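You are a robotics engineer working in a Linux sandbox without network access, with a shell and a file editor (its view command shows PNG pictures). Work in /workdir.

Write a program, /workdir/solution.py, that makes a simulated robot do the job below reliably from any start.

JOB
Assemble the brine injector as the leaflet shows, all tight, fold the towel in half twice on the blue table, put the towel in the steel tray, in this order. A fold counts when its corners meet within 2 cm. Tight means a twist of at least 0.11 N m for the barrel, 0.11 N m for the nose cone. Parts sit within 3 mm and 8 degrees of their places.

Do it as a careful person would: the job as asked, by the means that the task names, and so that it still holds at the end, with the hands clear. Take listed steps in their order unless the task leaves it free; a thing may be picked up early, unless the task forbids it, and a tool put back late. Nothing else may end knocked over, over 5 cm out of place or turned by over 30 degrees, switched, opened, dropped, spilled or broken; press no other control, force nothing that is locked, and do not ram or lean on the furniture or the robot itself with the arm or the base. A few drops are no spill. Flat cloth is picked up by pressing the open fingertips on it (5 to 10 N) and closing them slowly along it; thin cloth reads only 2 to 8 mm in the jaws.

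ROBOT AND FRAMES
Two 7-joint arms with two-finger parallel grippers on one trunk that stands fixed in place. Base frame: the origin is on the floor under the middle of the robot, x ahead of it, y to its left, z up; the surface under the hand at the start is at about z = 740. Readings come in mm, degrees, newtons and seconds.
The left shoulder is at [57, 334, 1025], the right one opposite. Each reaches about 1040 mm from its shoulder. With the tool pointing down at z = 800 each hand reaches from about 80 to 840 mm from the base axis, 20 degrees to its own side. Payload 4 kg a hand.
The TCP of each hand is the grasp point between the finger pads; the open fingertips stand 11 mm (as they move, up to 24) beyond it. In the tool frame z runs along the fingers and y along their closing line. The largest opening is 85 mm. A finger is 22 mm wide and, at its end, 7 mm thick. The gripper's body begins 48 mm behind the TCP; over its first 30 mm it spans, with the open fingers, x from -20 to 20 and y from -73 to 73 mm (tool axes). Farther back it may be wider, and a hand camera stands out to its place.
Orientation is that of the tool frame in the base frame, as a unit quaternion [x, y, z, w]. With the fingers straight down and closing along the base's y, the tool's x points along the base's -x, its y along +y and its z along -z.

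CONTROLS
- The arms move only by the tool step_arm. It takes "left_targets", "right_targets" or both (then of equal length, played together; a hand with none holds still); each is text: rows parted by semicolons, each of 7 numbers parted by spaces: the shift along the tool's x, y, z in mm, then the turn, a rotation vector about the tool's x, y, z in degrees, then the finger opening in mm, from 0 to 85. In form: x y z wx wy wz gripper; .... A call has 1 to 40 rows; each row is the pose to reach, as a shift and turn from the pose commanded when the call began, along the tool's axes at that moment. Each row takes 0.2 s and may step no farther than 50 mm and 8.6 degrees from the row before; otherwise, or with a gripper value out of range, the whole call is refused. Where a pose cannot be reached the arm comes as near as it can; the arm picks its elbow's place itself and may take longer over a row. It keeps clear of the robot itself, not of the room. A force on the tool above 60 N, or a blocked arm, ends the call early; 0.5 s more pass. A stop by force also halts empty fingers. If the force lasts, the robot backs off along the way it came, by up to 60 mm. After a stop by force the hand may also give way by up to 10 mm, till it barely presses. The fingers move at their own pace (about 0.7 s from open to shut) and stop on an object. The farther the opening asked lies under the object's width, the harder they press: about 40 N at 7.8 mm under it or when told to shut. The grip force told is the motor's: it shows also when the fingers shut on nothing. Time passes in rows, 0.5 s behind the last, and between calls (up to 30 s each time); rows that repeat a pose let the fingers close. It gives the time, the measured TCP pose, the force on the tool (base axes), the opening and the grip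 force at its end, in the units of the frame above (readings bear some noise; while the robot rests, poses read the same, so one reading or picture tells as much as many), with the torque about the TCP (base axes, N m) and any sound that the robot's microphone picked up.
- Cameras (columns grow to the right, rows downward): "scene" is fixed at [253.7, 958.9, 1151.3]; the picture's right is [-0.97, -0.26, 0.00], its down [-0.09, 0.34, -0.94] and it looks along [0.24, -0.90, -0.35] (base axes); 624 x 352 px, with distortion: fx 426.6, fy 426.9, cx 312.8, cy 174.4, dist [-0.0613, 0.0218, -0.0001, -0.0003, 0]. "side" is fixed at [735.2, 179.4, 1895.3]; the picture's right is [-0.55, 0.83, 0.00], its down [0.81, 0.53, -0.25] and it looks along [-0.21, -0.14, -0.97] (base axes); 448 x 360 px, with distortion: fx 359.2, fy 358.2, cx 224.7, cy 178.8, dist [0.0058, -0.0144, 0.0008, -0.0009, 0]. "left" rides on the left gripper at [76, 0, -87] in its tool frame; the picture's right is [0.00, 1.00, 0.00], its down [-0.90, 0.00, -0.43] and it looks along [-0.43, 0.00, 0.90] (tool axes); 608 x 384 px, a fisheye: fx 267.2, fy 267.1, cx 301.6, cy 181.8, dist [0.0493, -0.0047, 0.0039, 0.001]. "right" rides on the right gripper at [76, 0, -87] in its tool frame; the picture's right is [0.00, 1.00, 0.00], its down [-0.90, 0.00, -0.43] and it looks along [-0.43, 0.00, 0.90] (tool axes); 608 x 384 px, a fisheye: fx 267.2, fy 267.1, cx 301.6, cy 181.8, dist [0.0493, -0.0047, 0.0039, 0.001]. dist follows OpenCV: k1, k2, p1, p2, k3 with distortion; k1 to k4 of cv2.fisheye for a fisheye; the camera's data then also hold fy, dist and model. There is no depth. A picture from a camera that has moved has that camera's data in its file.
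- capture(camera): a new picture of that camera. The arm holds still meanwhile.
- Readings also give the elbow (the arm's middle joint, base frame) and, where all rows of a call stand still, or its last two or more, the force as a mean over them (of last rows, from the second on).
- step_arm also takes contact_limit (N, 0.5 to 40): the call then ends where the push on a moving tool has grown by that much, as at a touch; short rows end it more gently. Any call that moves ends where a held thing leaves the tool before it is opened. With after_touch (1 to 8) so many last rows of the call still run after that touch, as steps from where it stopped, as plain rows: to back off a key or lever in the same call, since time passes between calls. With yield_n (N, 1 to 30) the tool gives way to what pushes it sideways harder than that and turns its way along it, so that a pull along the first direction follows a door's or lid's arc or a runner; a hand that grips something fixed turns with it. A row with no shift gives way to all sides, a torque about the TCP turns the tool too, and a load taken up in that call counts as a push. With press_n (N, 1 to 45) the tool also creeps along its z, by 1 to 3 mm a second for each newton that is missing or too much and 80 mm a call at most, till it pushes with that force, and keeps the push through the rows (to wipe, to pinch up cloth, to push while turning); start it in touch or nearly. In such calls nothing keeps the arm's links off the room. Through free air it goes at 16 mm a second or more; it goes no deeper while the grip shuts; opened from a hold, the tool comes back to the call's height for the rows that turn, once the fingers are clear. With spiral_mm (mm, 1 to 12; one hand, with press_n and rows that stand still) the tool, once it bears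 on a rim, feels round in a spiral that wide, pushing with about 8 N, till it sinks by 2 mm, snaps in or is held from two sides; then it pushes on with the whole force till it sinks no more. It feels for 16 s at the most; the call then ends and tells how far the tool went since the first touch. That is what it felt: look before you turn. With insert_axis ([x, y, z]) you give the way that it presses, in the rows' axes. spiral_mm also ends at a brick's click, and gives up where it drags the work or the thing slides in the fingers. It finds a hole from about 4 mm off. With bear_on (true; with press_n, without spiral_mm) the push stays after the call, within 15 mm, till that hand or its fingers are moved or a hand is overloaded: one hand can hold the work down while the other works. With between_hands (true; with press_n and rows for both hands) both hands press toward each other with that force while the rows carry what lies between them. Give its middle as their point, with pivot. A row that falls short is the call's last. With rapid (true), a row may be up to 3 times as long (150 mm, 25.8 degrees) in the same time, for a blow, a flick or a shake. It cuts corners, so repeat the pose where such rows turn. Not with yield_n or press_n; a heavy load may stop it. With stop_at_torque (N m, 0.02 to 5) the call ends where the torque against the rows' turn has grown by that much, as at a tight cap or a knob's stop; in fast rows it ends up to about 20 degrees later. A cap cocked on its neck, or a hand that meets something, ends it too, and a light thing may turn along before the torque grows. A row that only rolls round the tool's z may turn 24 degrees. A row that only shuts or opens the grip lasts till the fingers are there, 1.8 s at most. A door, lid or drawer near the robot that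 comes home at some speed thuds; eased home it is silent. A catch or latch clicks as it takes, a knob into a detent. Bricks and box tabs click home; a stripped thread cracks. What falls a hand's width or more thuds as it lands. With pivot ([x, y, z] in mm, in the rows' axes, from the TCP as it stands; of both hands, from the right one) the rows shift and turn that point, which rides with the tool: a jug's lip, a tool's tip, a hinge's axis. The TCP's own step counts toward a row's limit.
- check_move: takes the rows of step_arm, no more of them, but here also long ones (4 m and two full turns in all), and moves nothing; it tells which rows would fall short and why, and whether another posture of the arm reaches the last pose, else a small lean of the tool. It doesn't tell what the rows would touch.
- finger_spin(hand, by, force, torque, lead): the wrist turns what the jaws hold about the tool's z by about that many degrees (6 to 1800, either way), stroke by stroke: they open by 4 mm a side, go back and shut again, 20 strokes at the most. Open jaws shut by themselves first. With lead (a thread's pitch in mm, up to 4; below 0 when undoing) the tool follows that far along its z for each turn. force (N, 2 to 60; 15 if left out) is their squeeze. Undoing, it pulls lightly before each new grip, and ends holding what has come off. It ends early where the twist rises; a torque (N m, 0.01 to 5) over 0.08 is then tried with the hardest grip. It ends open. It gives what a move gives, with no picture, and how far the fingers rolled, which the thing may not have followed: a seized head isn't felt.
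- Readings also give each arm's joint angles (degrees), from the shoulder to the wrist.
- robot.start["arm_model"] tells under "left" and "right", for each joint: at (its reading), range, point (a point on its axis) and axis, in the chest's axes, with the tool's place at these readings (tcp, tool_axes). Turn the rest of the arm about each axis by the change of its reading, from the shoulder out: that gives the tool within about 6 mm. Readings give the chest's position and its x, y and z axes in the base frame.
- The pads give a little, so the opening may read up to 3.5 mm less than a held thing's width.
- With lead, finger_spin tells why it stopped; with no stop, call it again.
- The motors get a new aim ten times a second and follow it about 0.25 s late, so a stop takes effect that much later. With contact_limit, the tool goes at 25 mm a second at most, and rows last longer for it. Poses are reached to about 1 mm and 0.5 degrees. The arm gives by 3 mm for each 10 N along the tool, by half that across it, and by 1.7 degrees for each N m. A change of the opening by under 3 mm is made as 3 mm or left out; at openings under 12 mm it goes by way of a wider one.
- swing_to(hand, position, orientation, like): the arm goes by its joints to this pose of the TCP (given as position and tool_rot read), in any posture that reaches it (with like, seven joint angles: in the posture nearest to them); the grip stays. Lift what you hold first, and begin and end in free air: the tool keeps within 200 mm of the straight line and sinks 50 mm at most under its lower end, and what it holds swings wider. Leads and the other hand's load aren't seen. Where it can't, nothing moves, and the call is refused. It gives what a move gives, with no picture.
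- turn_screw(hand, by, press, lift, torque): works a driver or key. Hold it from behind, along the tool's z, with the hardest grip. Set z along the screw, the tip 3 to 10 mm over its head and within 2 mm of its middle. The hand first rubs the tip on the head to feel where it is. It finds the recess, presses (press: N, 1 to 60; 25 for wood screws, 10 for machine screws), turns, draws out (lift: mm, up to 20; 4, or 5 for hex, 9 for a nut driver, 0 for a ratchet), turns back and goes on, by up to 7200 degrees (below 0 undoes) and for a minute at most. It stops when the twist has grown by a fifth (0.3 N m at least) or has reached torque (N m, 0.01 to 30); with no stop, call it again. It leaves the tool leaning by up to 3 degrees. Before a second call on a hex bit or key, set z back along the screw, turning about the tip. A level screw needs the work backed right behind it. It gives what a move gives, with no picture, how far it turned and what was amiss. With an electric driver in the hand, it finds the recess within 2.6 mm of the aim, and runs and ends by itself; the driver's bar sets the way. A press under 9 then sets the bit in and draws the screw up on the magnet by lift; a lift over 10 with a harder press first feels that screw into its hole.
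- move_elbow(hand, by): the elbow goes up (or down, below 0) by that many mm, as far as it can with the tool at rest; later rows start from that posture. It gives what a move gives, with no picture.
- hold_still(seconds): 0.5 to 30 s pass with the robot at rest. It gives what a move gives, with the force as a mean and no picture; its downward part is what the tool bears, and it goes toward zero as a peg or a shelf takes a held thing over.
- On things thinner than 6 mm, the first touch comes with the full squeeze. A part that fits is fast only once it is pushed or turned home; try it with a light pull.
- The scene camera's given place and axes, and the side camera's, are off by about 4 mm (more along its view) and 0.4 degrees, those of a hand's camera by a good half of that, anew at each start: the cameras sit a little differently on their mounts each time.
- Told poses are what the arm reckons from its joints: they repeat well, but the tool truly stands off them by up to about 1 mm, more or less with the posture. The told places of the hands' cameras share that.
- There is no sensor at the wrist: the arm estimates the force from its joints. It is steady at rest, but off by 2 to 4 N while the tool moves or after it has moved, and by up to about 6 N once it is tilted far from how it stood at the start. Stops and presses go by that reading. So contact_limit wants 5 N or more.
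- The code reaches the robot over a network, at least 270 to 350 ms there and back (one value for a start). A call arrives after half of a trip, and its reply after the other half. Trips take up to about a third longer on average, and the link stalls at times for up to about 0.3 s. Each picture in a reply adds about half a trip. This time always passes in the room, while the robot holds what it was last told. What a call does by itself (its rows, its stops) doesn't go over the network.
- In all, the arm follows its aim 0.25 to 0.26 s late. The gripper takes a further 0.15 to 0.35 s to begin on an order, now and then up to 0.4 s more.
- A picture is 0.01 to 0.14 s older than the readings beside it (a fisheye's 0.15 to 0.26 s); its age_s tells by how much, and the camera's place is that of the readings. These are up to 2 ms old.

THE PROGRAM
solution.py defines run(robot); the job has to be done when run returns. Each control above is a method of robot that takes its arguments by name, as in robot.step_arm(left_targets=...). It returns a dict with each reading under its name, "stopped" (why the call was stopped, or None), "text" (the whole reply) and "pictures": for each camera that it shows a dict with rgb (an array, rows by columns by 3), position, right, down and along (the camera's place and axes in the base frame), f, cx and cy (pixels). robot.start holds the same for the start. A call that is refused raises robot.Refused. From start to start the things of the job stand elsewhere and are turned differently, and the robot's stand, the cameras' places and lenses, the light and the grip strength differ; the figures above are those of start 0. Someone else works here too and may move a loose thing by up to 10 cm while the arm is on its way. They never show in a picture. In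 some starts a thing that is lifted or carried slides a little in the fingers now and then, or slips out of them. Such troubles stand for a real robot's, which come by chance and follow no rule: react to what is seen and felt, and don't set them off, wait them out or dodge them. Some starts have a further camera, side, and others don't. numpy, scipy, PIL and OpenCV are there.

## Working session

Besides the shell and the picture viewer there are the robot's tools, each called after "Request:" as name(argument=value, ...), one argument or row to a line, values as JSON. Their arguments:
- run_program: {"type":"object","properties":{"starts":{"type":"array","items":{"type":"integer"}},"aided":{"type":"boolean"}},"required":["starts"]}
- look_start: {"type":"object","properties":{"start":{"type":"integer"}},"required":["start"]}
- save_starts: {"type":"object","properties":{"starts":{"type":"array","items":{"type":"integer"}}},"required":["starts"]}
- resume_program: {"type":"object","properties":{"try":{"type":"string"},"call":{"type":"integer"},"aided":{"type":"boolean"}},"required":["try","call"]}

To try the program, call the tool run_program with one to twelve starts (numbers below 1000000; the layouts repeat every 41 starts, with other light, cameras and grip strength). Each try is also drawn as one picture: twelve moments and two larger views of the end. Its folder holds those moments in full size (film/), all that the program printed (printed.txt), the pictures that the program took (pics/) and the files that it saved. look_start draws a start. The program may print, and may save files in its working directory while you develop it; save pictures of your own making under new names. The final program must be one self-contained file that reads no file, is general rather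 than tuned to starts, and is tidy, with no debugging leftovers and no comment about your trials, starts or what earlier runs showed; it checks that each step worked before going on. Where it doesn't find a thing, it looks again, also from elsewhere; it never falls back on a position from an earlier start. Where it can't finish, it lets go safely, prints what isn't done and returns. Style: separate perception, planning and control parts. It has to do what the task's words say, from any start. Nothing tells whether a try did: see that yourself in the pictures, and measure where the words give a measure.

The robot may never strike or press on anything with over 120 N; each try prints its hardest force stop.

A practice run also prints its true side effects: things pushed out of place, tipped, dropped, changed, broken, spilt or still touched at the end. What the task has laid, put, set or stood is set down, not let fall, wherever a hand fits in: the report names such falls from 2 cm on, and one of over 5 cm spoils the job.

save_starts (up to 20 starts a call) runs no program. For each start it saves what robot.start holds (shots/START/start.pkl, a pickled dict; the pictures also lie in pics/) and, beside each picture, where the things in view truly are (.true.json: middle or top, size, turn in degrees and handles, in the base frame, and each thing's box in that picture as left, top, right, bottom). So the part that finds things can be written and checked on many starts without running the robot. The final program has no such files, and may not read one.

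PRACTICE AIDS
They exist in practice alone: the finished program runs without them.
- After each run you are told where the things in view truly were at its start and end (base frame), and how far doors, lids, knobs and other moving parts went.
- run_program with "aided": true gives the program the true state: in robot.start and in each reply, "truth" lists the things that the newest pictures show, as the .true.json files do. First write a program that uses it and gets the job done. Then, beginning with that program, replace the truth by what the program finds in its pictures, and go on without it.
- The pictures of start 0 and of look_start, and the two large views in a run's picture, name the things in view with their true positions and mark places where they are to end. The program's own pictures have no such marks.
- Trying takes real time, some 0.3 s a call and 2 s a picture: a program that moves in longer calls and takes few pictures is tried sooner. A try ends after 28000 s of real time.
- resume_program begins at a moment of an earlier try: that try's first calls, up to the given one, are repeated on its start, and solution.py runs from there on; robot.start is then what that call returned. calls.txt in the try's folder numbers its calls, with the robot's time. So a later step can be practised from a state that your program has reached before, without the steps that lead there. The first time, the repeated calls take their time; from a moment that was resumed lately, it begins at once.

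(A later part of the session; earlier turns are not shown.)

View /workdir/tmp/a.png

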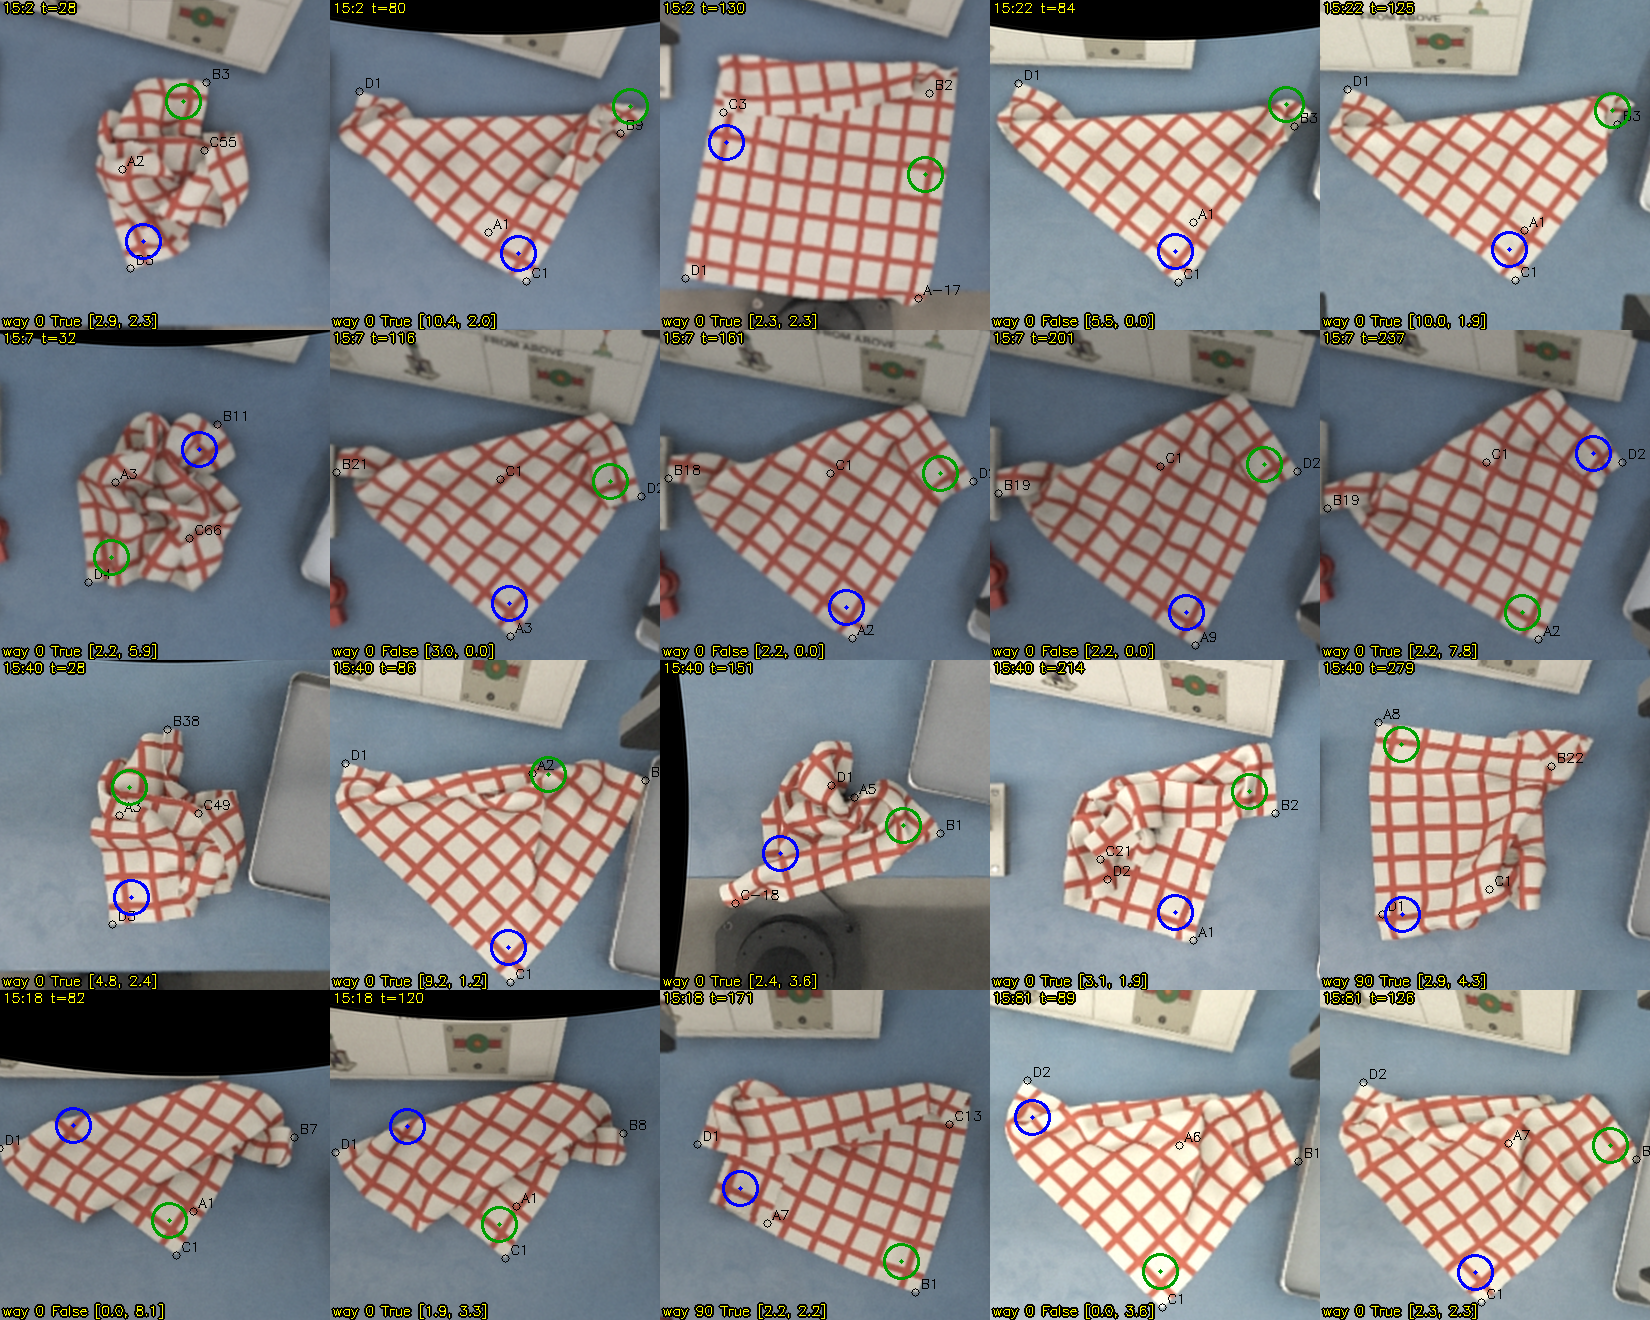

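```bash
cd /workdir; wc -l src/*.py; cat src/h_plan3.py
```

```text
   101 src/a_geom.py
    85 src/b_kin.py
   100 src/c_shapes.py
   114 src/c_things.py
   157 src/d_view.py
   183 src/e_fit.py
   126 src/f_furniture.py
   253 src/g_parts.py
   194 src/g_towel.py
   286 src/h_plan.py
   310 src/h_plan2.py
   315 src/h_plan3.py
   216 src/i_control.py
   174 src/j_scout.py
   306 src/k_assembly.py
   147 src/l_towel.py
    19 src/m_job.py
  3086 total


# ---------------------------------------------------------------------------
# Planning: how to handle the towel
# ---------------------------------------------------------------------------

ASIDE = 18.0  # of a nip from the cloth's edge, across the closing line
GLIDE = 0.28  # the slope on which the hanging cloth is brought down, so that its end trails from the first touch
WIDEST = 325.0  # how far apart two corners are pulled at most
OVERLAP = 4.5  # the first fold is made this far behind the middle, as its upper half creeps back when it is laid


@dataclasses.dataclass
class Pinch:
    """How the fingertips gather the cloth, and how they let it go."""

    sweep: float  # the opening from which they close
    press: float
    creep: float = 0.0  # how far the hand goes outward meanwhile; at half the sweep, one finger stands still
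    smooths: bool = False  # they open bearing on the cloth, the inner one standing still, and so undo the pinch
    lean: float = 0.0  # of the hand at the end

    @property
    def taken_up(self):
        """How much cloth on each side of the middle gets between the fingers."""
        return self.sweep / 2 - 5

    @property
    def ahead(self):
        """How far the cloth will lie ahead of where it is let go."""
        return self.sweep + 8 if self.smooths else self.sweep / 2


SPREAD, CARRY = Pinch(42, 7, smooths=True), Pinch(80, 10, -40, smooths=True)
FOLDS = [Pinch(50, 7), Pinch(80, 10, 24, lean=20)]


@dataclasses.dataclass
class Nip:
    """Where the fingertips hold the cloth. They close along the outward direction; the hand leans that way."""

    point: np.ndarray
    outward: np.ndarray
    lean: float = 0.0

    def tool(self, side, pitch):
        R = turn(np.cross(Z, self.outward), self.lean) @ down(bearing(self.outward) + 90 * side, pitch)
        return Pose(self.point - fingertip(0) * R[:, 2] + 11 * abs(math.sin(math.radians(pitch))) * Z, R)

    def shifted(self, shift):
        return Nip(self.point + shift, self.outward)


def front_of(nips):
    return nips[0].outward if len(nips) == 1 else unit(np.cross(nips[1].point - nips[0].point, Z))


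def abreast(middle, outward, span, lean=0.0, count=2):
    """Nips side by side, from the right to the left of the outward direction."""
    return [Nip(middle + k * span * np.cross(Z, outward), outward, lean) for k in ((-0.5, 0.5) if count == 2 else (0,))]


@dataclasses.dataclass
class Hang:
    """How the cloth hangs from its nips: their span, and its drop below them, give or take the doubt."""

    span: float
    drop: float
    doubt: float = 12.0
    slack: bool = False  # the span is the most that it can be; the true one has to be felt
    neat: bool = True  # it hangs by a line of its weave, and so will lie flat

    @classmethod
    def by_corners(cls, span):
        return cls(span, float(np.interp(span, (150, 240, 300, WIDEST), (335, 309, 249, 235))), 22, neat=False)


@dataclasses.dataclass
class Handling:
    """Lifting the cloth by some nips till it hangs free, then drawing it out one way, and a little along the table, to an end."""

    nips: list
    pinch: Pinch
    hang: Hang
    way: np.ndarray
    end: np.ndarray
    slip: float
    lean: float
    clearance: float
    cost: float = 0.0
    folded: tuple = ()  # if it makes a fold: the length of the spine, and the depth from there to the open edge

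    def stages(self):
        """The nips over the cloth, on it, lifted, with it hanging, carried over, round the first touch, and at the end."""
        nips, way, (span, drop, doubt, slack, _) = self.nips, self.way, dataclasses.astuple(self.hang)
        outward, middle, gap = front_of(nips), np.mean([nip.point for nip in nips], axis=0), norm(nips[0].point - nips[-1].point)
        touch, glide = self.end - (drop + self.slip) * way + drop * Z, way / GLIDE - Z
        top, early = touch - doubt * glide, min(max(drop - 190, 0) / 220, 0.5)
        hanging = middle + early * (top - middle) * [1, 1, 0] + ((1 - early / 4) * drop + self.clearance) * Z
        later = [(top + max(self.clearance - doubt, 1) * Z, self.lean), (top, self.lean),
                 (touch + (doubt + 8) * glide, self.lean), (self.end + 10 * Z, self.pinch.lean)]
        return [[nip.shifted(70 * Z + unit(nip.point - middle) * max(90 - gap / 2, 0)) for nip in nips], nips,
                [nip.shifted(40 * Z + self.pinch.creep * nip.outward) for nip in nips],
                abreast(hanging, turn(Z, early * wrap(bearing(way) - bearing(outward))) @ outward,
                        np.clip(gap - 15, 140, 215) if slack else span, 0, len(nips)),
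                *(abreast(point, way, span, lean, len(nips)) for point, lean in later)]


@dataclasses.dataclass
class Course:
    """One hand's share in handling the cloth: a pose for each stage, and one drawn back."""

    arm: Arm
    stance: tuple
    poses: list
    way: list  # the same in shorter steps, each with its joint angles and the room that the arm takes up
    joints: np.ndarray
    cost: float
    bulk: np.ndarray


def courses_for(planner, arm, nips, pinch, counts):
    """The ways in which one arm can take these nips, stage by stage."""
    courses, rise = [], level_under(nips[1].point, planner.things) - TABLE_Z
    nips = [nips[0], nips[1].shifted((rise + 6 * (rise > 0)) * Z), *nips[2:]]
    for side, pitch in itertools.product((1, -1), (0, 14, -14, 26)):
        poses = [nip.tool(side, pitch) for nip in nips]
        poses.append(poses[-1].shifted(pinch.smooths * pinch.sweep / 2 * nips[-1].outward) @ Pose(-55 * Z))
        way = [poses[0], *through(poses, counts)]
        joints, strain = planner.posture(arm, way)
        if joints is None:
            continue
        parts = (pinch.sweep, way[:counts[0] + 1]), (20, way[counts[0]:]), (max(pinch.smooths * pinch.sweep, 32), way[-1:])
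        balls = [placed_at(hand_balls(width), part) for width, part in parts]
        room = min(gaps(b, planner.obstacles("table", "towel"), 25).min() for b in balls)
        if room > 5:
            cost = strain + abs(pitch) / 14 + 4 * shortfall(room, 25) + np.abs(joints[0] - arm.joints).max() / 150
            courses.append(Course(arm, (side, pitch), poses, way, joints, cost, arm.bulk(way, joints, 20)))
    return courses


def plan_handling(planner, options):
    """The cheapest of these handlings that the arms can do, and its courses, one for each nip."""
    best, least, patience = (None, None), np.inf, 10
    for option in sorted(options, key=lambda option: option.cost):
        patience -= least < np.inf
        if option.cost >= least - 2 or not patience:
            break
        hands = list(zip(*option.stages()))
        counts = [*paces([[nip.tool(1, 0) for nip in nips] for nips in hands], 60, 20), 1]
        for arms in itertools.permutations(planner.arms, len(hands)):
            for courses in itertools.product(*(courses_for(planner, *pair, option.pinch, counts) for pair in zip(arms, hands))):
                total = option.cost + sum(course.cost for course in courses)
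                if total < least and len(courses) == 2:
                    room = apart(courses[0].bulk, courses[1].bulk).min()
                    total += 4 * shortfall(room, 45) if room > 12 else np.inf
                if total < least:
                    best, least = (option, courses), total
    return best


class Floor:
    """How unwelcome the towel is at each spot of the table's front part: lying there, swept along, or with the hands at it."""

    STEP = 6.0
    WEIGHTS = {"stand": (0, 7, 0, 20), "leaflet": (1, 1.5, 16, 22), "tray": (4, 0.6, 2, 12), "board": (1, 1, 1, 20)}  # and a margin

    def __init__(self, things):
        self.table, self.stand = things["table top"].pose, things["stand"].pose.p
        self.spots = np.stack(np.meshgrid(*(np.arange(*ends, self.STEP) for ends in ((-540, 300), (-600, 500))), [0], indexing="ij"), -1)[:, :, 0]
        self.brink = shortfall(np.maximum(self.inland(self.table @ self.spots) + 10, 0), 25)
        self.layers = np.multiply.outer((0, 0.2, 1), self.brink)
        for name, (*weights, margin) in self.WEIGHTS.items():
            corners = self.table.inverse() @ (things[name].pose @ things[name].shape.vertices) - self.spots[0, 0]
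            free = cv2.fillConvexPoly(np.ones(self.brink.shape, np.uint8), cv2.convexHull(np.int32(corners[:, 1::-1] / self.STEP + 0.5)), 0)
            self.layers += np.multiply.outer(weights, shortfall(self.STEP * cv2.distanceTransform(free, cv2.DIST_L2, 5), margin))
        self.home = np.zeros(3)
        self.place = functools.cache(self.place)
        self.home = self.place(0, 300, 360, 0, 1, 0)[0]

    def inland(self, points):
        """How far behind the table's near edge some points are."""
        return (self.table.inverse() @ points)[..., 0] + TABLE_TOP.vertices[:, 0].max()

    def place(self, yaw, length, width, slip, care, pull=1.0):
        """The middle of the best place for a rectangle that is drawn this way, the last of it along the table, and its cost."""
        offsets = lattice(*[np.arange(-60, 61) * self.STEP] * 2, [0]) @ self.table.R.T
        along, across = offsets @ heading(yaw), np.abs(offsets @ heading(yaw + 90)) < width / 2
        lying, swept, ahead = (across & (along < length / 2) & (along > length / 2 - depth) for depth in (length, length + slip, 40))
        layers = (self.layers[0] + care * self.brink, *self.layers[1:])
        cost = sum(cv2.filter2D(layer, -1, np.float64(weights.reshape(121, 121)), borderType=cv2.BORDER_REPLICATE)
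                   for layer, weights in zip(layers, (lying, swept, ahead))) * self.STEP ** 2 / 2500
        spots = self.table @ self.spots
        cost += pull * (np.linalg.norm(spots - self.home, axis=-1) / 100) ** 2
        cost += (np.maximum(spots[..., 0] + offsets[swept, 0].max() - 700, 0) / 50) ** 2
        cost += (np.maximum(220 - spots[..., 0] - offsets[swept, 0].min(), 0) / 30) ** 2
        cost[(self.spots[..., 0] > -80) | (np.abs(self.spots[..., 1]) > 200)] = np.inf
        best = np.unravel_index(cost.argmin(), cost.shape)
        return spots[best], float(cost[best])


def layings(floor, nips, pinch, hang, width, cost, folded=()):
    """Options for laying the cloth out anew on the table, with the outward side of the nips ahead."""
    options, length = [], 10 * round((hang.drop + pinch.ahead) / 10)
    for way, (extra, stint) in itertools.product(map(heading, range(0, 360, 30)), ((35, 0), (10, 1.5))):
        slip = (hang.doubt + 8) * (1 / GLIDE - 1) + extra
        middle, crowding = floor.place(bearing(way), length, width, slip + hang.doubt, 6 if hang.neat else 1)
        end = middle + way * (hang.drop - pinch.ahead) / 2
        for lean in (0, 30, 55)[:1 + (hang.drop > 200) + (hang.drop > 300)]:
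            option = Handling(nips, pinch, hang, way, end, slip, lean, 20 if hang.drop > 380 else 35, 0, folded)
            track = np.array([[nip.point for nip in stage] for stage in option.stages()[1:]])
            nearness = shortfall(np.linalg.norm((np.linspace(track[:-1], track[1:], 5) - floor.stand)[..., :2], axis=-1).min() - 55, 55)
            overboard = shortfall(max(floor.inland(track[3:].mean(1)).min() + 20, 0), 110) * (2 if len(nips) > 1 else 40)
            askew = abs(way[0] * way[1]) * (8 if len(nips) > 1 and hang.drop > 200 else 2)
            option.cost = cost + crowding + askew + (angle_between(front_of(nips), way) + lean) / 60 + 10 * nearness + overboard + stint
            options.append(option)
    return options


def turned_round(nips):
    return [Nip(nip.point, -nip.outward) for nip in nips[::-1]]


def nips_on(weave, axis, across, ends):
    """Nips at the two ends of a line along an axis of the weave; their outward side is that of the higher places."""
    frames = [weave.frame(np.roll((along, across), axis)) for along in ends]
    nips = [Nip(vec(*frame[0, :2], TABLE_Z), unit(frame[2 - axis])) for frame in frames]
    return nips if np.cross(nips[1].point - nips[0].point, Z) @ nips[0].outward > 0 else nips[::-1]


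def held_before(nip, last):
    return any(norm((nip.point - other.point)[:2]) < 60 for other in last)


def stretchings(floor, outline, last, toll):
    """Options for lifting the towel by a long line of its weave: at best a hem, and not the one that was held last."""
    lines = []
    for weave, axis, end in itertools.product(outline.weaves, (0, 1), (0, 1)):
        size = TOWEL if len(weave.cells) > 20 else np.roll(vec(*TOWEL[::-1]), axis)
        for across, first, final in weave.strips(axis):
            inside, missing = abs(across - end * weave.last[1 - axis]) - 0.5, STRIPES[axis] - 1 - (final - first)
            hem = min(weave.hems[1 - axis, end] * STRIPES[axis] / (final - first), 1) if inside < 1 else 0
            inset = (SPREAD.sweep / 2 + 7) / CELL[1 - axis]
            nips = nips_on(weave, axis, across + (2 * end - 1) * (1 - inset), (first + 0.08, final - 0.08))
            drop = math.hypot(size[1 - axis] - (inside + inset) * CELL.min() - SPREAD.taken_up, ASIDE + missing * CELL[axis])
            hang = Hang(0.99 * (final - first - 0.16) * size[axis] / STRIPES[axis], min(drop, 400), 18)
            cost = toll + 2 + 8 * missing + 12 * (1 - hem) + 3 * inside + 4 * sum(held_before(nip, last) for nip in nips)
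            if final - first > 2 and inside < weave.last[1 - axis] / 2:
                lines.append((cost, nips if end else turned_round(nips), hang, TOWEL[axis] + 10))
    return [option for cost, nips, *rest in sorted(lines, key=lambda line: line[0])[:3]
            for option in layings(floor, nips, SPREAD, *rest, cost) + layings(floor, turned_round(nips), SPREAD, *rest, cost + 12)]


def shakings_out(floor, outline, last, toll):
    """Options for lifting the towel by two of its corners, or else by one.

    A corner may also lie hidden where the towel was held last, and at the point farthest from there."""
    found = outline.corners()[:5]
    found.append((0.55, *outline.farthest_from([nip.point for nip in last] or [found[0][1] if found else floor.home])))
    corners = [(trust, Nip(vec(*point[:2], TABLE_Z) + (SPREAD.sweep / 2 + 15) * inward, -inward)) for trust, point, inward in found]
    options = [option for trust, nip in sorted(corners, key=lambda corner: -corner[0])[:3]
               for option in layings(floor, [nip], SPREAD, Hang(0, 403, 20, neat=False), 250, toll + 50 - 14 * trust + 6 * held_before(nip, last))]
    corners += [(0.65, nip) for nip in last if outline.value("cloth", nip.point[None, None]) > 0.5]
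    pairs = []
    for (first_trust, first), (second_trust, second) in itertools.permutations(corners, 2):
        gap, front = norm(first.point - second.point), front_of([first, second])
        if 105 < gap < 430 and not (held_before(first, last) and held_before(second, last)):
            nips = [Nip(nip.point, nip.outward * (1 if nip.outward @ front > 0 else -1)) for nip in (first, second)]
            cost = 62 - 27 * (first_trust + second_trust) + np.clip(gap - 220, 0, 70) / 12 - 2 * (first.outward + second.outward) @ front
            pairs.append((cost, nips))
    slack = dataclasses.replace(Hang.by_corners(240), span=WIDEST, slack=True)
    return options + [option for cost, nips in sorted(pairs, key=lambda pair: pair[0])[:6]
                      for option in layings(floor, nips, SPREAD, slack, 360, toll + cost)]


def halving(floor, nips, pinch, spine, depth, cost):
    """Options for folding the cloth along the line through two nips, by lifting it there and laying it down doubled."""
    return layings(floor, nips, pinch, Hang(0.995 * (spine - 2 * ASIDE), depth - pinch.taken_up), spine + 20, cost, (spine, depth))


def first_folds(floor, outline):
    """Options for the first fold, if the towel lies open with all its corners out. Its middle is found by counting stripes."""
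    options = []
    for weave, axis, side in itertools.product(outline.weaves[:1], (0, 1), (1, -1)):
        if (weave.last == STRIPES - 1).all():
            ends = ASIDE / CELL[axis] - 0.5, STRIPES[axis] - 0.5 - ASIDE / CELL[axis]
            nips = nips_on(weave, axis, weave.last[1 - axis] / 2 - side * OVERLAP / CELL[1 - axis], ends)
            cost = 5 * max(outline.corner_fault(weave) - 4, 0) + max(weave.last.prod() - len(weave.cells) - 2, 0) + (15, -15)[axis]
            options += halving(floor, nips if side > 0 else turned_round(nips), FOLDS[0], TOWEL[axis], TOWEL[1 - axis] / 2, cost)
    return options


def nips_by_spine(outline, spine, span=0.0):
    """Nips behind that edge of the folded towel which faces this way, and how the cloth would hang from them."""
    pose, *sizes, _ = outline.rectangle()
    outward, size = max(((sign * pose.R[:, i], size) for i, size in enumerate(sizes) for sign in (1, -1)),
                        key=lambda side: side[0] @ spine)
    middle = pose.p + (size / 2 - CARRY.ahead + CARRY.sweep / 2) * outward
    return abreast(middle, outward, span, 0, 1 + (span > 0)), Hang(span, size - CARRY.ahead, 15)


def second_folds(floor, outline, spine, sizes):
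    """Options for the second fold; the last resort is to lay the towel elsewhere by the spine of its first."""
    pose, (length, width) = outline.rectangle()[0], sizes
    nips, hang = nips_by_spine(outline, spine, length - 2 * ASIDE)
    return layings(floor, nips, CARRY, hang, length + 20, 25) + [option for side in (1, -1) for option in halving(
        floor, abreast(pose.p, side * pose.R[:, 0], width - 2 * ASIDE), FOLDS[1], width, length / 2, 0)]


def stowings(tray, outline, spine):
    """Options for drawing the folded towel into the tray by the spine of its last fold."""
    nips, hang = nips_by_spine(outline, spine)
    ways = [(sign * tray.pose.R[:, i], 3.0 * i) for i in (0, 1) for sign in (1, -1)]
    return [Handling(nips, CARRY, hang, way, tray.pose.p + (hang.drop - CARRY.ahead) / 2 * way + 4 * Z, 50, 0, 75,
                     cost + angle_between(nips[0].outward, way) / 60) for way, cost in ways]
```

```bash
cd /workdir; cat src/l_towel.py
```

```text
# ---------------------------------------------------------------------------
# Control: the towel
# ---------------------------------------------------------------------------

class TowelWork:
    """Spreads, folds and stows the towel, all by one means: pinch it up, let it hang, and draw it out flat."""

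    def __init__(self, rig, scout):
        self.rig, self.scout, self.floor = rig, scout, Floor(rig.things)
        self.spot, self.long = rig.things["towel"].pose.p, Y
        self.folds, self.spine, self.last, self.wary, self.setbacks, self.thickness = [], X, [], True, 0, 0.0
        self.habit = 0  # how many times in a row the towel was stretched, or, below 0, shaken out

    def run(self):
        for attempt in range(24):
            try:
                if self.advance(min(max(attempt - 6, 0) + 3 * self.setbacks, 8)):
                    return
            except Trouble as trouble:
                print(f"At the towel: {trouble}")
                self.setbacks += 1
                self.rig.let_go()
        raise Failure("the towel could not be folded and stowed")

    def advance(self, variety):
        """Look at the towel and do what it needs next; tells whether nothing was left to do."""
        things = self.rig.things
        if len(self.folds) == 2:
            self.scout.find_again("tray", find_tray)
        outline = self.inspect()
        stowed = len(self.folds) == 2 and outline.share_in(things["tray"]) > 0.5
        if self.folds and not outline.shows_fold(*self.folds[-1], 45 * stowed):
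            self.folds = []
        if len(self.folds) == 2 and outline.share_in(things["tray"]) > 0.97:
            return True
        if len(self.folds) == 2:
            options = stowings(things["tray"], outline, self.spine)
        elif self.folds:
            options = second_folds(self.floor, outline, self.spine, self.folds[0])
        else:
            options = (first_folds(self.floor, outline) + stretchings(self.floor, outline, self.last, 5 * max(self.habit - 1, 0))
                       + shakings_out(self.floor, outline, self.last, 4 * max(-self.habit - 2, 0)))
        for option in options:
            option.cost += variety * self.rig.chance.random()
        done = self.handle(options, outline)
        if done and done.folded:
            self.folds.append(done.folded)
        if done:
            self.habit = 0 if self.folds else max(self.habit, 0) + 1 if done.hang.neat else min(self.habit, 0) - 1
        return False

    def inspect(self):
        """The towel's outline, seen from above."""
        rig = self.rig
        for distance in (380 if self.folds else 460, 460, 500, 540):
            angles = lattice(range(0, 360, 15), (-10, 0, 10, -25))
            poses = [viewpoint(self.spot, distance, down(bearing(self.long) + 90 + yaw, pitch), 15) for yaw, pitch in angles]
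            costs = np.abs(angles[:, 1] + 10) / 10 + np.abs(wrap(angles[:, 0], 90)) / 10 + np.abs(wrap(angles[:, 0], 180)) / 30
            rig.lead(rig.right, rig.choices(rig.right, poses, costs), 85, rig.aside(rig.left, self.spot))
            outline = Outline(rig.look(rig.right), rig.things, self.spot)
            rig.things["towel"] = outline.body(45) if outline.area else self.scout.hunt_towel()
            shift, self.spot = norm(rig.things["towel"].pose.p - self.spot), rig.things["towel"].pose.p
            if outline.area and (shift < 90 or outline.free.mean() > 0.95):
                return outline
        raise Trouble("the towel is not to be seen in full")

    def handle(self, options, outline):
        """Carry out the best of these options; returns it if the cloth was held to the end."""
        rig = self.rig
        option, courses = plan_handling(rig.planner, options)
        if courses is None:
            raise Trouble("the hands can't get at the towel")
        arms, opening = [course.arm for course in courses], option.pinch.sweep
        if len(courses) == 1:
            stops, idle = list(zip(courses[0].way, courses[0].joints)), rig.other(arms[0])
            nearest = max((pose.p for pose in courses[0].way), key=lambda point: idle.kinematics.outward * point[1])
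            rig.lead(arms[0], stops[:1], opening, rig.aside(idle, nearest), stops[::3])
        elif not rig.travel_both({c.arm: (c.poses[0], c.joints[0]) for c in courses}, dict.fromkeys(arms, opening)):
            raise Trouble("the arms are in each other's way")
        if self.wary and (outline.likeness_near(option.nips[-1].point, rig.look(arms[-1])) or 1) < 0.45:
            self.wary = False
            return None
        self.wary = True
        held = self.pinch(option, courses) and self.lay(option, courses)
        rig.follow({arm: [arm.pose @ Pose(-55 * Z)] for arm in arms}, step=12)
        self.setbacks = 0 if held else self.setbacks + 1
        if held:
            self.spine, self.spot = option.way, vec(*option.end[:2], TABLE_Z) - (option.hang.drop - option.pinch.ahead) / 2 * option.way
            self.long = self.spine if option.hang.drop > option.hang.span + 20 else np.cross(Z, self.spine)
            self.last = abreast(option.end + option.pinch.sweep / 2 * option.way, option.way, option.hang.span, 0, len(arms))
        return option if held else None

    def pinch(self, option, courses):
        """Gather the cloth up between the fingers and lift it a little. Unless all its layers come up, smooth it out again."""
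        rig, pinch = self.rig, option.pinch
        widths = np.linspace(pinch.sweep, 0, round(pinch.sweep / 6) + 1)
        creeps = {c.arm: np.outer(1 - widths / pinch.sweep, pinch.creep * nip.outward) for c, nip in zip(courses, option.nips)}
        rig.follow({c.arm: [c.poses[1].shifted((fingertip(pinch.sweep) - 13) * Z)] for c in courses}, step=15, rest=0)
        closing = {arm: [(arm.aim.shifted(shift), width) for shift, width in zip(shifts, widths)] for arm, shifts in creeps.items()}
        rig.play({arm: rows[:1] * 8 + rows + rows[-1:] for arm, rows in closing.items()}, press_n=pinch.press + 3 * min(self.setbacks, 2))
        pressed = {arm: arm.pose for arm in closing}
        if self.draw(courses, slice(2, 3), 12):
            self.thickness = self.thickness if self.folds else min(arm.width for arm in closing)
            return True
        rig.follow({arm: [pose.shifted(10 * Z)] for arm, pose in pressed.items()}, step=10, rest=0)
        self.smooth({arm: -shifts[-1] for arm, shifts in creeps.items()}, pinch.sweep)
        return False

    def smooth(self, shifts, sweep):
        """Set the fingertips down on the cloth and open them along it, while each hand makes its shift."""
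        widths = [0] * 7 + list(np.linspace(0, sweep, round(sweep / 6) + 1))
        self.rig.play({arm: [(arm.aim.shifted((fingertip(width) - fingertip(0) - 9) * Z + width / sweep * shift), width) for width in widths]
                       for arm, shift in shifts.items()}, press_n=5)

    def lay(self, option, courses):
        """Let the cloth hang, draw it out and open the fingers; tells whether they held it to the end."""
        rig, arms = self.rig, [course.arm for course in courses]
        held = not option.hang.slack or self.draw(courses, slice(3, 4), 25) and self.tauten(option, courses)
        held = held and self.draw(courses, slice(3, 5), 25) and self.draw(courses, slice(5, -1), 18)
        if not held:
            self.last = []
            rig.follow({arm: [arm.pose.shifted((TABLE_Z + 45 - arm.pose.p[2]) * Z)] for arm in arms}, step=20, contact_limit=8)
        if held and option.pinch.smooths:
            self.smooth(dict.fromkeys(arms, option.pinch.sweep / 2 * option.way), option.pinch.sweep)
        else:
            rig.play({arm: [(arm.aim, width) for width in (16, 32)] for arm in arms})
        return held

    def tauten(self, option, courses):
        """Move the hands apart till the cloth is taut between them, and fit the rest of their courses to that span."""
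        def line():
            first, second = (course.arm.pose @ (fingertip(0) * Z) for course in courses)
            return second - first

        shift = (WIDEST - norm(line())) / 2 * unit(line() * [1, 1, 0])
        self.rig.follow({c.arm: [c.arm.aim.shifted(sign * shift)] for c, sign in zip(courses, (-1, 1))}, step=4, rest=0, contact_limit=6)
        option.hang = Hang.by_corners(norm(line()) - 6)
        for course, nips in zip(courses, zip(*option.stages())):
            course.poses[3:-1] = [nip.tool(*course.stance) for nip in nips[3:]]
        return min(course.arm.width for course in courses) > 0.9

    def draw(self, courses, stages, step):
        """Run through some stages; tells whether each hand still has the cloth, and more than one layer of a folded one."""
        stopped = self.rig.follow({course.arm: course.poses[stages] for course in courses}, step=step)
        return not stopped and min(course.arm.width for course in courses) > (1.25 * self.thickness if self.folds else 0.9)
```

```bash
cd /workdir; cat src/g_towel.py
```

```text
# ---------------------------------------------------------------------------
# Perception: the towel
# ---------------------------------------------------------------------------

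TOWEL, STRIPES = vec(350, 290), np.array([9, 8])
CELL = TOWEL / STRIPES


def squares_of(crossings, red_at):
    """The squares of the check, as indices of four crossings anticlockwise."""
    links = {i: [] for i in range(len(crossings))}
    for i, j in spatial.cKDTree(crossings).query_pairs(49):
        if norm(crossings[i] - crossings[j]) > 24 and red_at(np.linspace(crossings[i], crossings[j], 9)[None]).min() > 0.45:
            links[i].append(j)
            links[j].append(i)
    squares = []
    for a, near in links.items():
        for b, d in itertools.permutations(near, 2):
            for c in set(links[b]) & set(links[d]) - {a}:
                p, q, r, s = crossings[[a, b, c, d]]
                if np.cross(q - p, s - p)[2] > 0.8 * norm(q - p) * norm(s - p) and norm(p + r - q - s) < 9:
                    squares.append((a, b, c, d))
    return squares


def patches_of(squares):
    """Group squares that share sides. Each patch gives its crossings' indices, and its squares, by complex place."""
    beside, patches = {square[:2]: square for square in squares}, []
    while beside:
        a, b = next(iter(beside))
        nodes, cells, sides = {0j: a, 1 + 0j: b}, set(), [(0j, 1 + 0j)]
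        for p, q in sides:
            square = beside.pop((nodes[p], nodes[q]), ())
            places = (p, q, q + 1j * (q - p), p + 1j * (q - p))
            if square and all(nodes[place] == i if place in nodes else i not in nodes.values() for place, i in zip(places, square)):
                nodes.update(zip(places, square))
                cells.add(sum(places) / 4)
                for k in range(4):
                    beside.pop((square[k - 1], square[k]), None)
                    sides.append((places[k], places[k - 1]))
        patches.append((nodes, cells))
    return sorted(patches, key=lambda patch: -len(patch[1]))


class Weave:
    """A patch of the towel that lies open. Places count stripes from the patch's first, along the towel's length and width."""

    def __init__(self, outline, crossings, nodes, cells):
        self.points = crossings[list(nodes.values())]
        places, cells = (np.array([(z.real, z.imag) for z in group]) for group in (nodes, cells))
        self.places, self.cells = places - places.min(0), cells - places.min(0)
        pitches = [np.percentile([norm(crossings[nodes[z + step]] - crossings[i]) for z, i in nodes.items() if z + step in nodes], 65)
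                   for step in (1, 1j)]
        if np.argmax(pitches + 99 * (self.places.max(0) >= STRIPES[1])):
            self.places, self.cells = self.places[:, ::-1], self.cells[:, ::-1]
        self.last = self.places.max(0)
        self.hems = np.array([[self.hem_share(outline, axis, end) for end in (0, 1)] for axis in (0, 1)])

    def frame(self, place):
        """Rows: the point at a place, and the steps from there to the next stripes."""
        offsets = self.places - place
        weights = np.exp(-0.5 * (offsets ** 2).sum(1, keepdims=True) / 0.8) + 1e-3
        return np.linalg.lstsq(weights * np.pad(offsets, ((0, 0), (1, 0)), constant_values=1), weights * self.points, rcond=None)[0]

    def hem_share(self, outline, axis, end):
        """Along how much of its whole length the first or last stripe has the cloth's edge half a square beyond it."""
        frames = np.array([self.frame(place) for place in self.places[self.places[:, axis] == end * self.last[axis]]])
        probes = frames[:, None, 0] + (2 * end - 1) * vec(0.28, 0.72, 1.0)[:, None] * frames[:, None, 1 + axis]
        cloth = outline.value("cloth", probes) > 0.5
        return (cloth[:, 0] & ~cloth[:, 1:].any(1) & outline.in_view(probes)[:, 1]).sum() / STRIPES[1 - axis]

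    def strips(self, axis):
        """Each row of squares that runs along an axis, as its place across and its first and last stripe."""
        rows = [self.cells[self.cells[:, 1 - axis] == across, axis] for across in np.arange(0.5, self.last[1 - axis])]
        return [(across + 0.5, row.min() - 0.5, row.max() + 0.5) for across, row in enumerate(rows)]


class Outline:
    """The towel in one view, laid on the table's plane: its edge, run through anticlockwise, and its open patches."""

    STEP = 1.5

    def __init__(self, view, things, centre, reach=330.0):
        self.view, self.level = view, TABLE_Z + 2
        self.points, self.weaves, self.area = np.zeros((0, 3)), [], 0.0
        grid = np.stack(np.meshgrid(*[np.arange(-reach, reach, self.STEP)] * 2, [0], indexing="ij"), -1)[:, :, 0]
        grid += vec(*centre[:2], self.level)
        others = [body for name, body in things.items() if name not in ("table", "table top", "towel", "tray")]
        self.open = np.float32(view.without(*others).open_to_view & ~view.silhouette(others, 1))
        self.top = things["table top"]
        stripes, white = self.value("stripe", grid), self.value("white", grid)
        before_tray = sample(np.float32(view.silhouette([things["tray"]], 5)), view.project(grid)) > 0
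        cloth = np.where(before_tray, cv2.morphologyEx(stripes, cv2.MORPH_CLOSE, disc(18)),
                         cv2.GaussianBlur(self.value("cloth", grid), (0, 0), 1.0)) > 0.5
        cloth = cv2.morphologyEx(np.uint8(cloth & self.in_view(grid)), cv2.MORPH_OPEN, disc(2))
        count, labels = cv2.connectedComponents(cloth)
        striped = ndimage.sum(np.minimum(*(cv2.blur(layer, (17, 17)) for layer in (stripes, white))), labels, range(count))
        if count < 2 or striped[1:].max() < 150:
            return
        towel = labels == 1 + striped[1:].argmax()
        contour = max(cv2.findContours(np.uint8(towel), cv2.RETR_EXTERNAL, cv2.CHAIN_APPROX_NONE)[0], key=len)
        self.area = cv2.contourArea(contour) * self.STEP ** 2
        self.trace(grid[contour[:, 0, 1], contour[:, 0, 0]])
        blurred = cv2.GaussianBlur(stripes, (0, 0), 3.2)
        crossings = grid[ndimage.binary_dilation(towel, disc(3)) & (blurred == ndimage.maximum_filter(blurred, 11)) & (blurred > 0.45)]
        patches = patches_of(squares_of(crossings, functools.partial(self.value, "stripe")))
        self.weaves = [Weave(self, crossings, *patch) for patch in patches[:3]]

    def value(self, colour, points):
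        return sample(self.view.likeness(colour), self.view.project(points))

    def in_view(self, points):
        on_top = (np.abs(self.top.pose.inverse() @ points) < TABLE_TOP.vertices.max(0) - [5, 5, -99]).all(-1)
        return on_top & (sample(self.open, self.view.project(points)) > 0.9)

    def trace(self, ring):
        """Lay evenly spaced points on the edge of the cloth."""
        ring = ring[::-1] if np.cross(ring, np.roll(ring, -1, 0))[:, 2].sum() < 0 else ring
        for settle in (True, False):
            ring = ndimage.gaussian_filter1d(ring, 1.5, axis=0, mode="wrap")
            run = np.append(0, np.cumsum(np.linalg.norm(np.roll(ring, -1, 0) - ring, axis=1)))
            ring = np.stack([np.interp(np.arange(0, run[-1], self.STEP), run, np.append(k, k[0])) for k in ring.T], 1)
            self.normals = np.cross(units(ndimage.gaussian_filter1d(ring, 3, axis=0, order=1, mode="wrap")), Z)
            if settle:
                inside = self.value("cloth", ring[:, None] + self.normals[:, None] * np.linspace(-3.5, 3.5, 15)[:, None])
                ring = ring + self.normals * (7.5 * inside.mean(1) - 3.75)[:, None]
        self.points = ring
        self.free = self.in_view(ring[:, None] + 7 * self.normals[:, None])[:, 0]

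    def corners(self):
        """Bends of the edge that may be the towel's own corners, best first: (the chance of that, point, inward direction)."""
        local, found = lattice(*[np.arange(4.0, 38, 2)] * 2), []
        patterns = np.exp(-0.5 * (np.abs(local - lattice(*[(17, 20, 23)] * 2)[:, None]).min(-1) / 4.5) ** 2)
        patterns = units(patterns - patterns.mean(1, keepdims=True))
        for i in np.flatnonzero(self.free)[::2]:
            sides = self.points[(i + np.outer((1, -1), range(4, 22))) % len(self.points)]
            ways, (first, second) = units(sides[:, 9:].mean(1) - sides[:, :9].mean(1)), sides.mean(1)
            if np.cross(*ways)[2] > 0.7:
                vertex = first + ways[0] * np.cross(second - first, ways[1])[2] / np.cross(*ways)[2]
                red = self.value("stripe", (vertex + local @ ways)[None])[0]
                likeness = (patterns @ unit(red - red.mean())).max() - norm(vertex - self.points[i]) / 40
                found.append((np.interp(likeness, (-1, 0.5, 0.65, 0.85, 1), (0, 0.2, 0.68, 0.96, 1)), self.points[i], unit(ways.sum(0))))
        found.sort(key=lambda corner: -corner[0])
        return [corner for k, corner in enumerate(found) if all(norm(corner[1] - better[1]) > 25 for better in found[:k])]

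    def farthest_from(self, points):
        """The point of the edge that is farthest from all of these, and the inward direction there."""
        i = spatial.distance.cdist(self.points, points).min(1).argmax()
        return self.points[i], unit(self.points.take((i - 25, i + 25), 0, mode="wrap").mean(0) - self.points[i])

    def corner_fault(self, weave):
        """How far, at worst, the edge is from where a weave of the whole towel has its corners."""
        corners = [weave.frame(place)[0] for place in lattice(*((-0.5, last + 0.5) for last in weave.last))]
        return spatial.distance.cdist(corners, self.points).min(1).max()

    def rectangle(self):
        """The rectangle that fits best: its pose (x along it), its length and width, and the outline's share on it."""
        yaw = np.angle(((self.normals[:, 0] + 1j * self.normals[:, 1]) ** 4).sum(), deg=True) / 4
        ways = np.array([heading(yaw + 90 * i) for i in range(4)])
        reaches = np.array([np.median(self.points[np.argsort(self.normals @ way)[-len(self.points) // 7:]] @ way) for way in ways])
        sizes, middle = reaches[:2] + reaches[2:], (reaches[:2] - reaches[2:]) / 2 @ ways[:2]
        share = (np.abs((self.points @ ways.T - reaches).max(1)) < 10).mean()
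        return on_table(*middle[:2], yaw + 90 * sizes.argmax()), sizes.max(), sizes.min(), share

    def shows_fold(self, spine, depth, rucked=0.0):
        """Whether this is the outline of a towel that is neatly folded to these sizes, bar some depth that is rucked up."""
        pose, length, width, share = self.rectangle()
        corners = pose @ (lattice((-0.5, 0.5), (-0.5, 0.5), [0]) * (length, width, 0))
        blunt = spatial.distance.cdist(corners[:, :2], self.points[:, :2]).min(1).max()
        misfits = np.abs(np.sort(lattice([spine], depth - np.linspace(0, rucked, 5))) + 7 - (width, length)).max(1)
        return misfits.min() < 14 and share > 0.8 and blunt < 17 + rucked / 3

    def share_in(self, tray):
        return (np.abs(tray.pose.inverse() @ self.points) < TRAY.vertices.max(0) + 3).all(1).mean()

    def body(self, height):
        (x, y), sizes, yaw = cv2.minAreaRect(np.float32(self.points[:, :2]))
        return Body(Shape(Box(vec(*sizes, 0) / -2, vec(*sizes, 2 * height) / 2)), on_table(x, y, yaw))

    def likeness_near(self, point, view):
        """How well a later view agrees with this one round a point (1 at best), or None where it shows too little."""
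        spots = vec(*point[:2], self.level) + lattice(*[np.arange(-51, 52, 3.0)] * 2, [0])[None]
        seen = self.in_view(spots) & (sample(np.float32(view.open_to_view), view.project(spots)) > 0.9)
        if seen.sum() < 150:
            return None

        def pattern(view, spots):
            layers = np.array([sample(view.likeness(colour), view.project(spots))[seen] for colour in ("stripe", "cloth")])
            return unit((layers - layers.mean(1, keepdims=True)).ravel())

        before = pattern(self.view, spots)
        return max(before @ pattern(view, spots + shift) for shift in lattice(*[(-6, -3, 0, 3, 6)] * 2, [0]))
```

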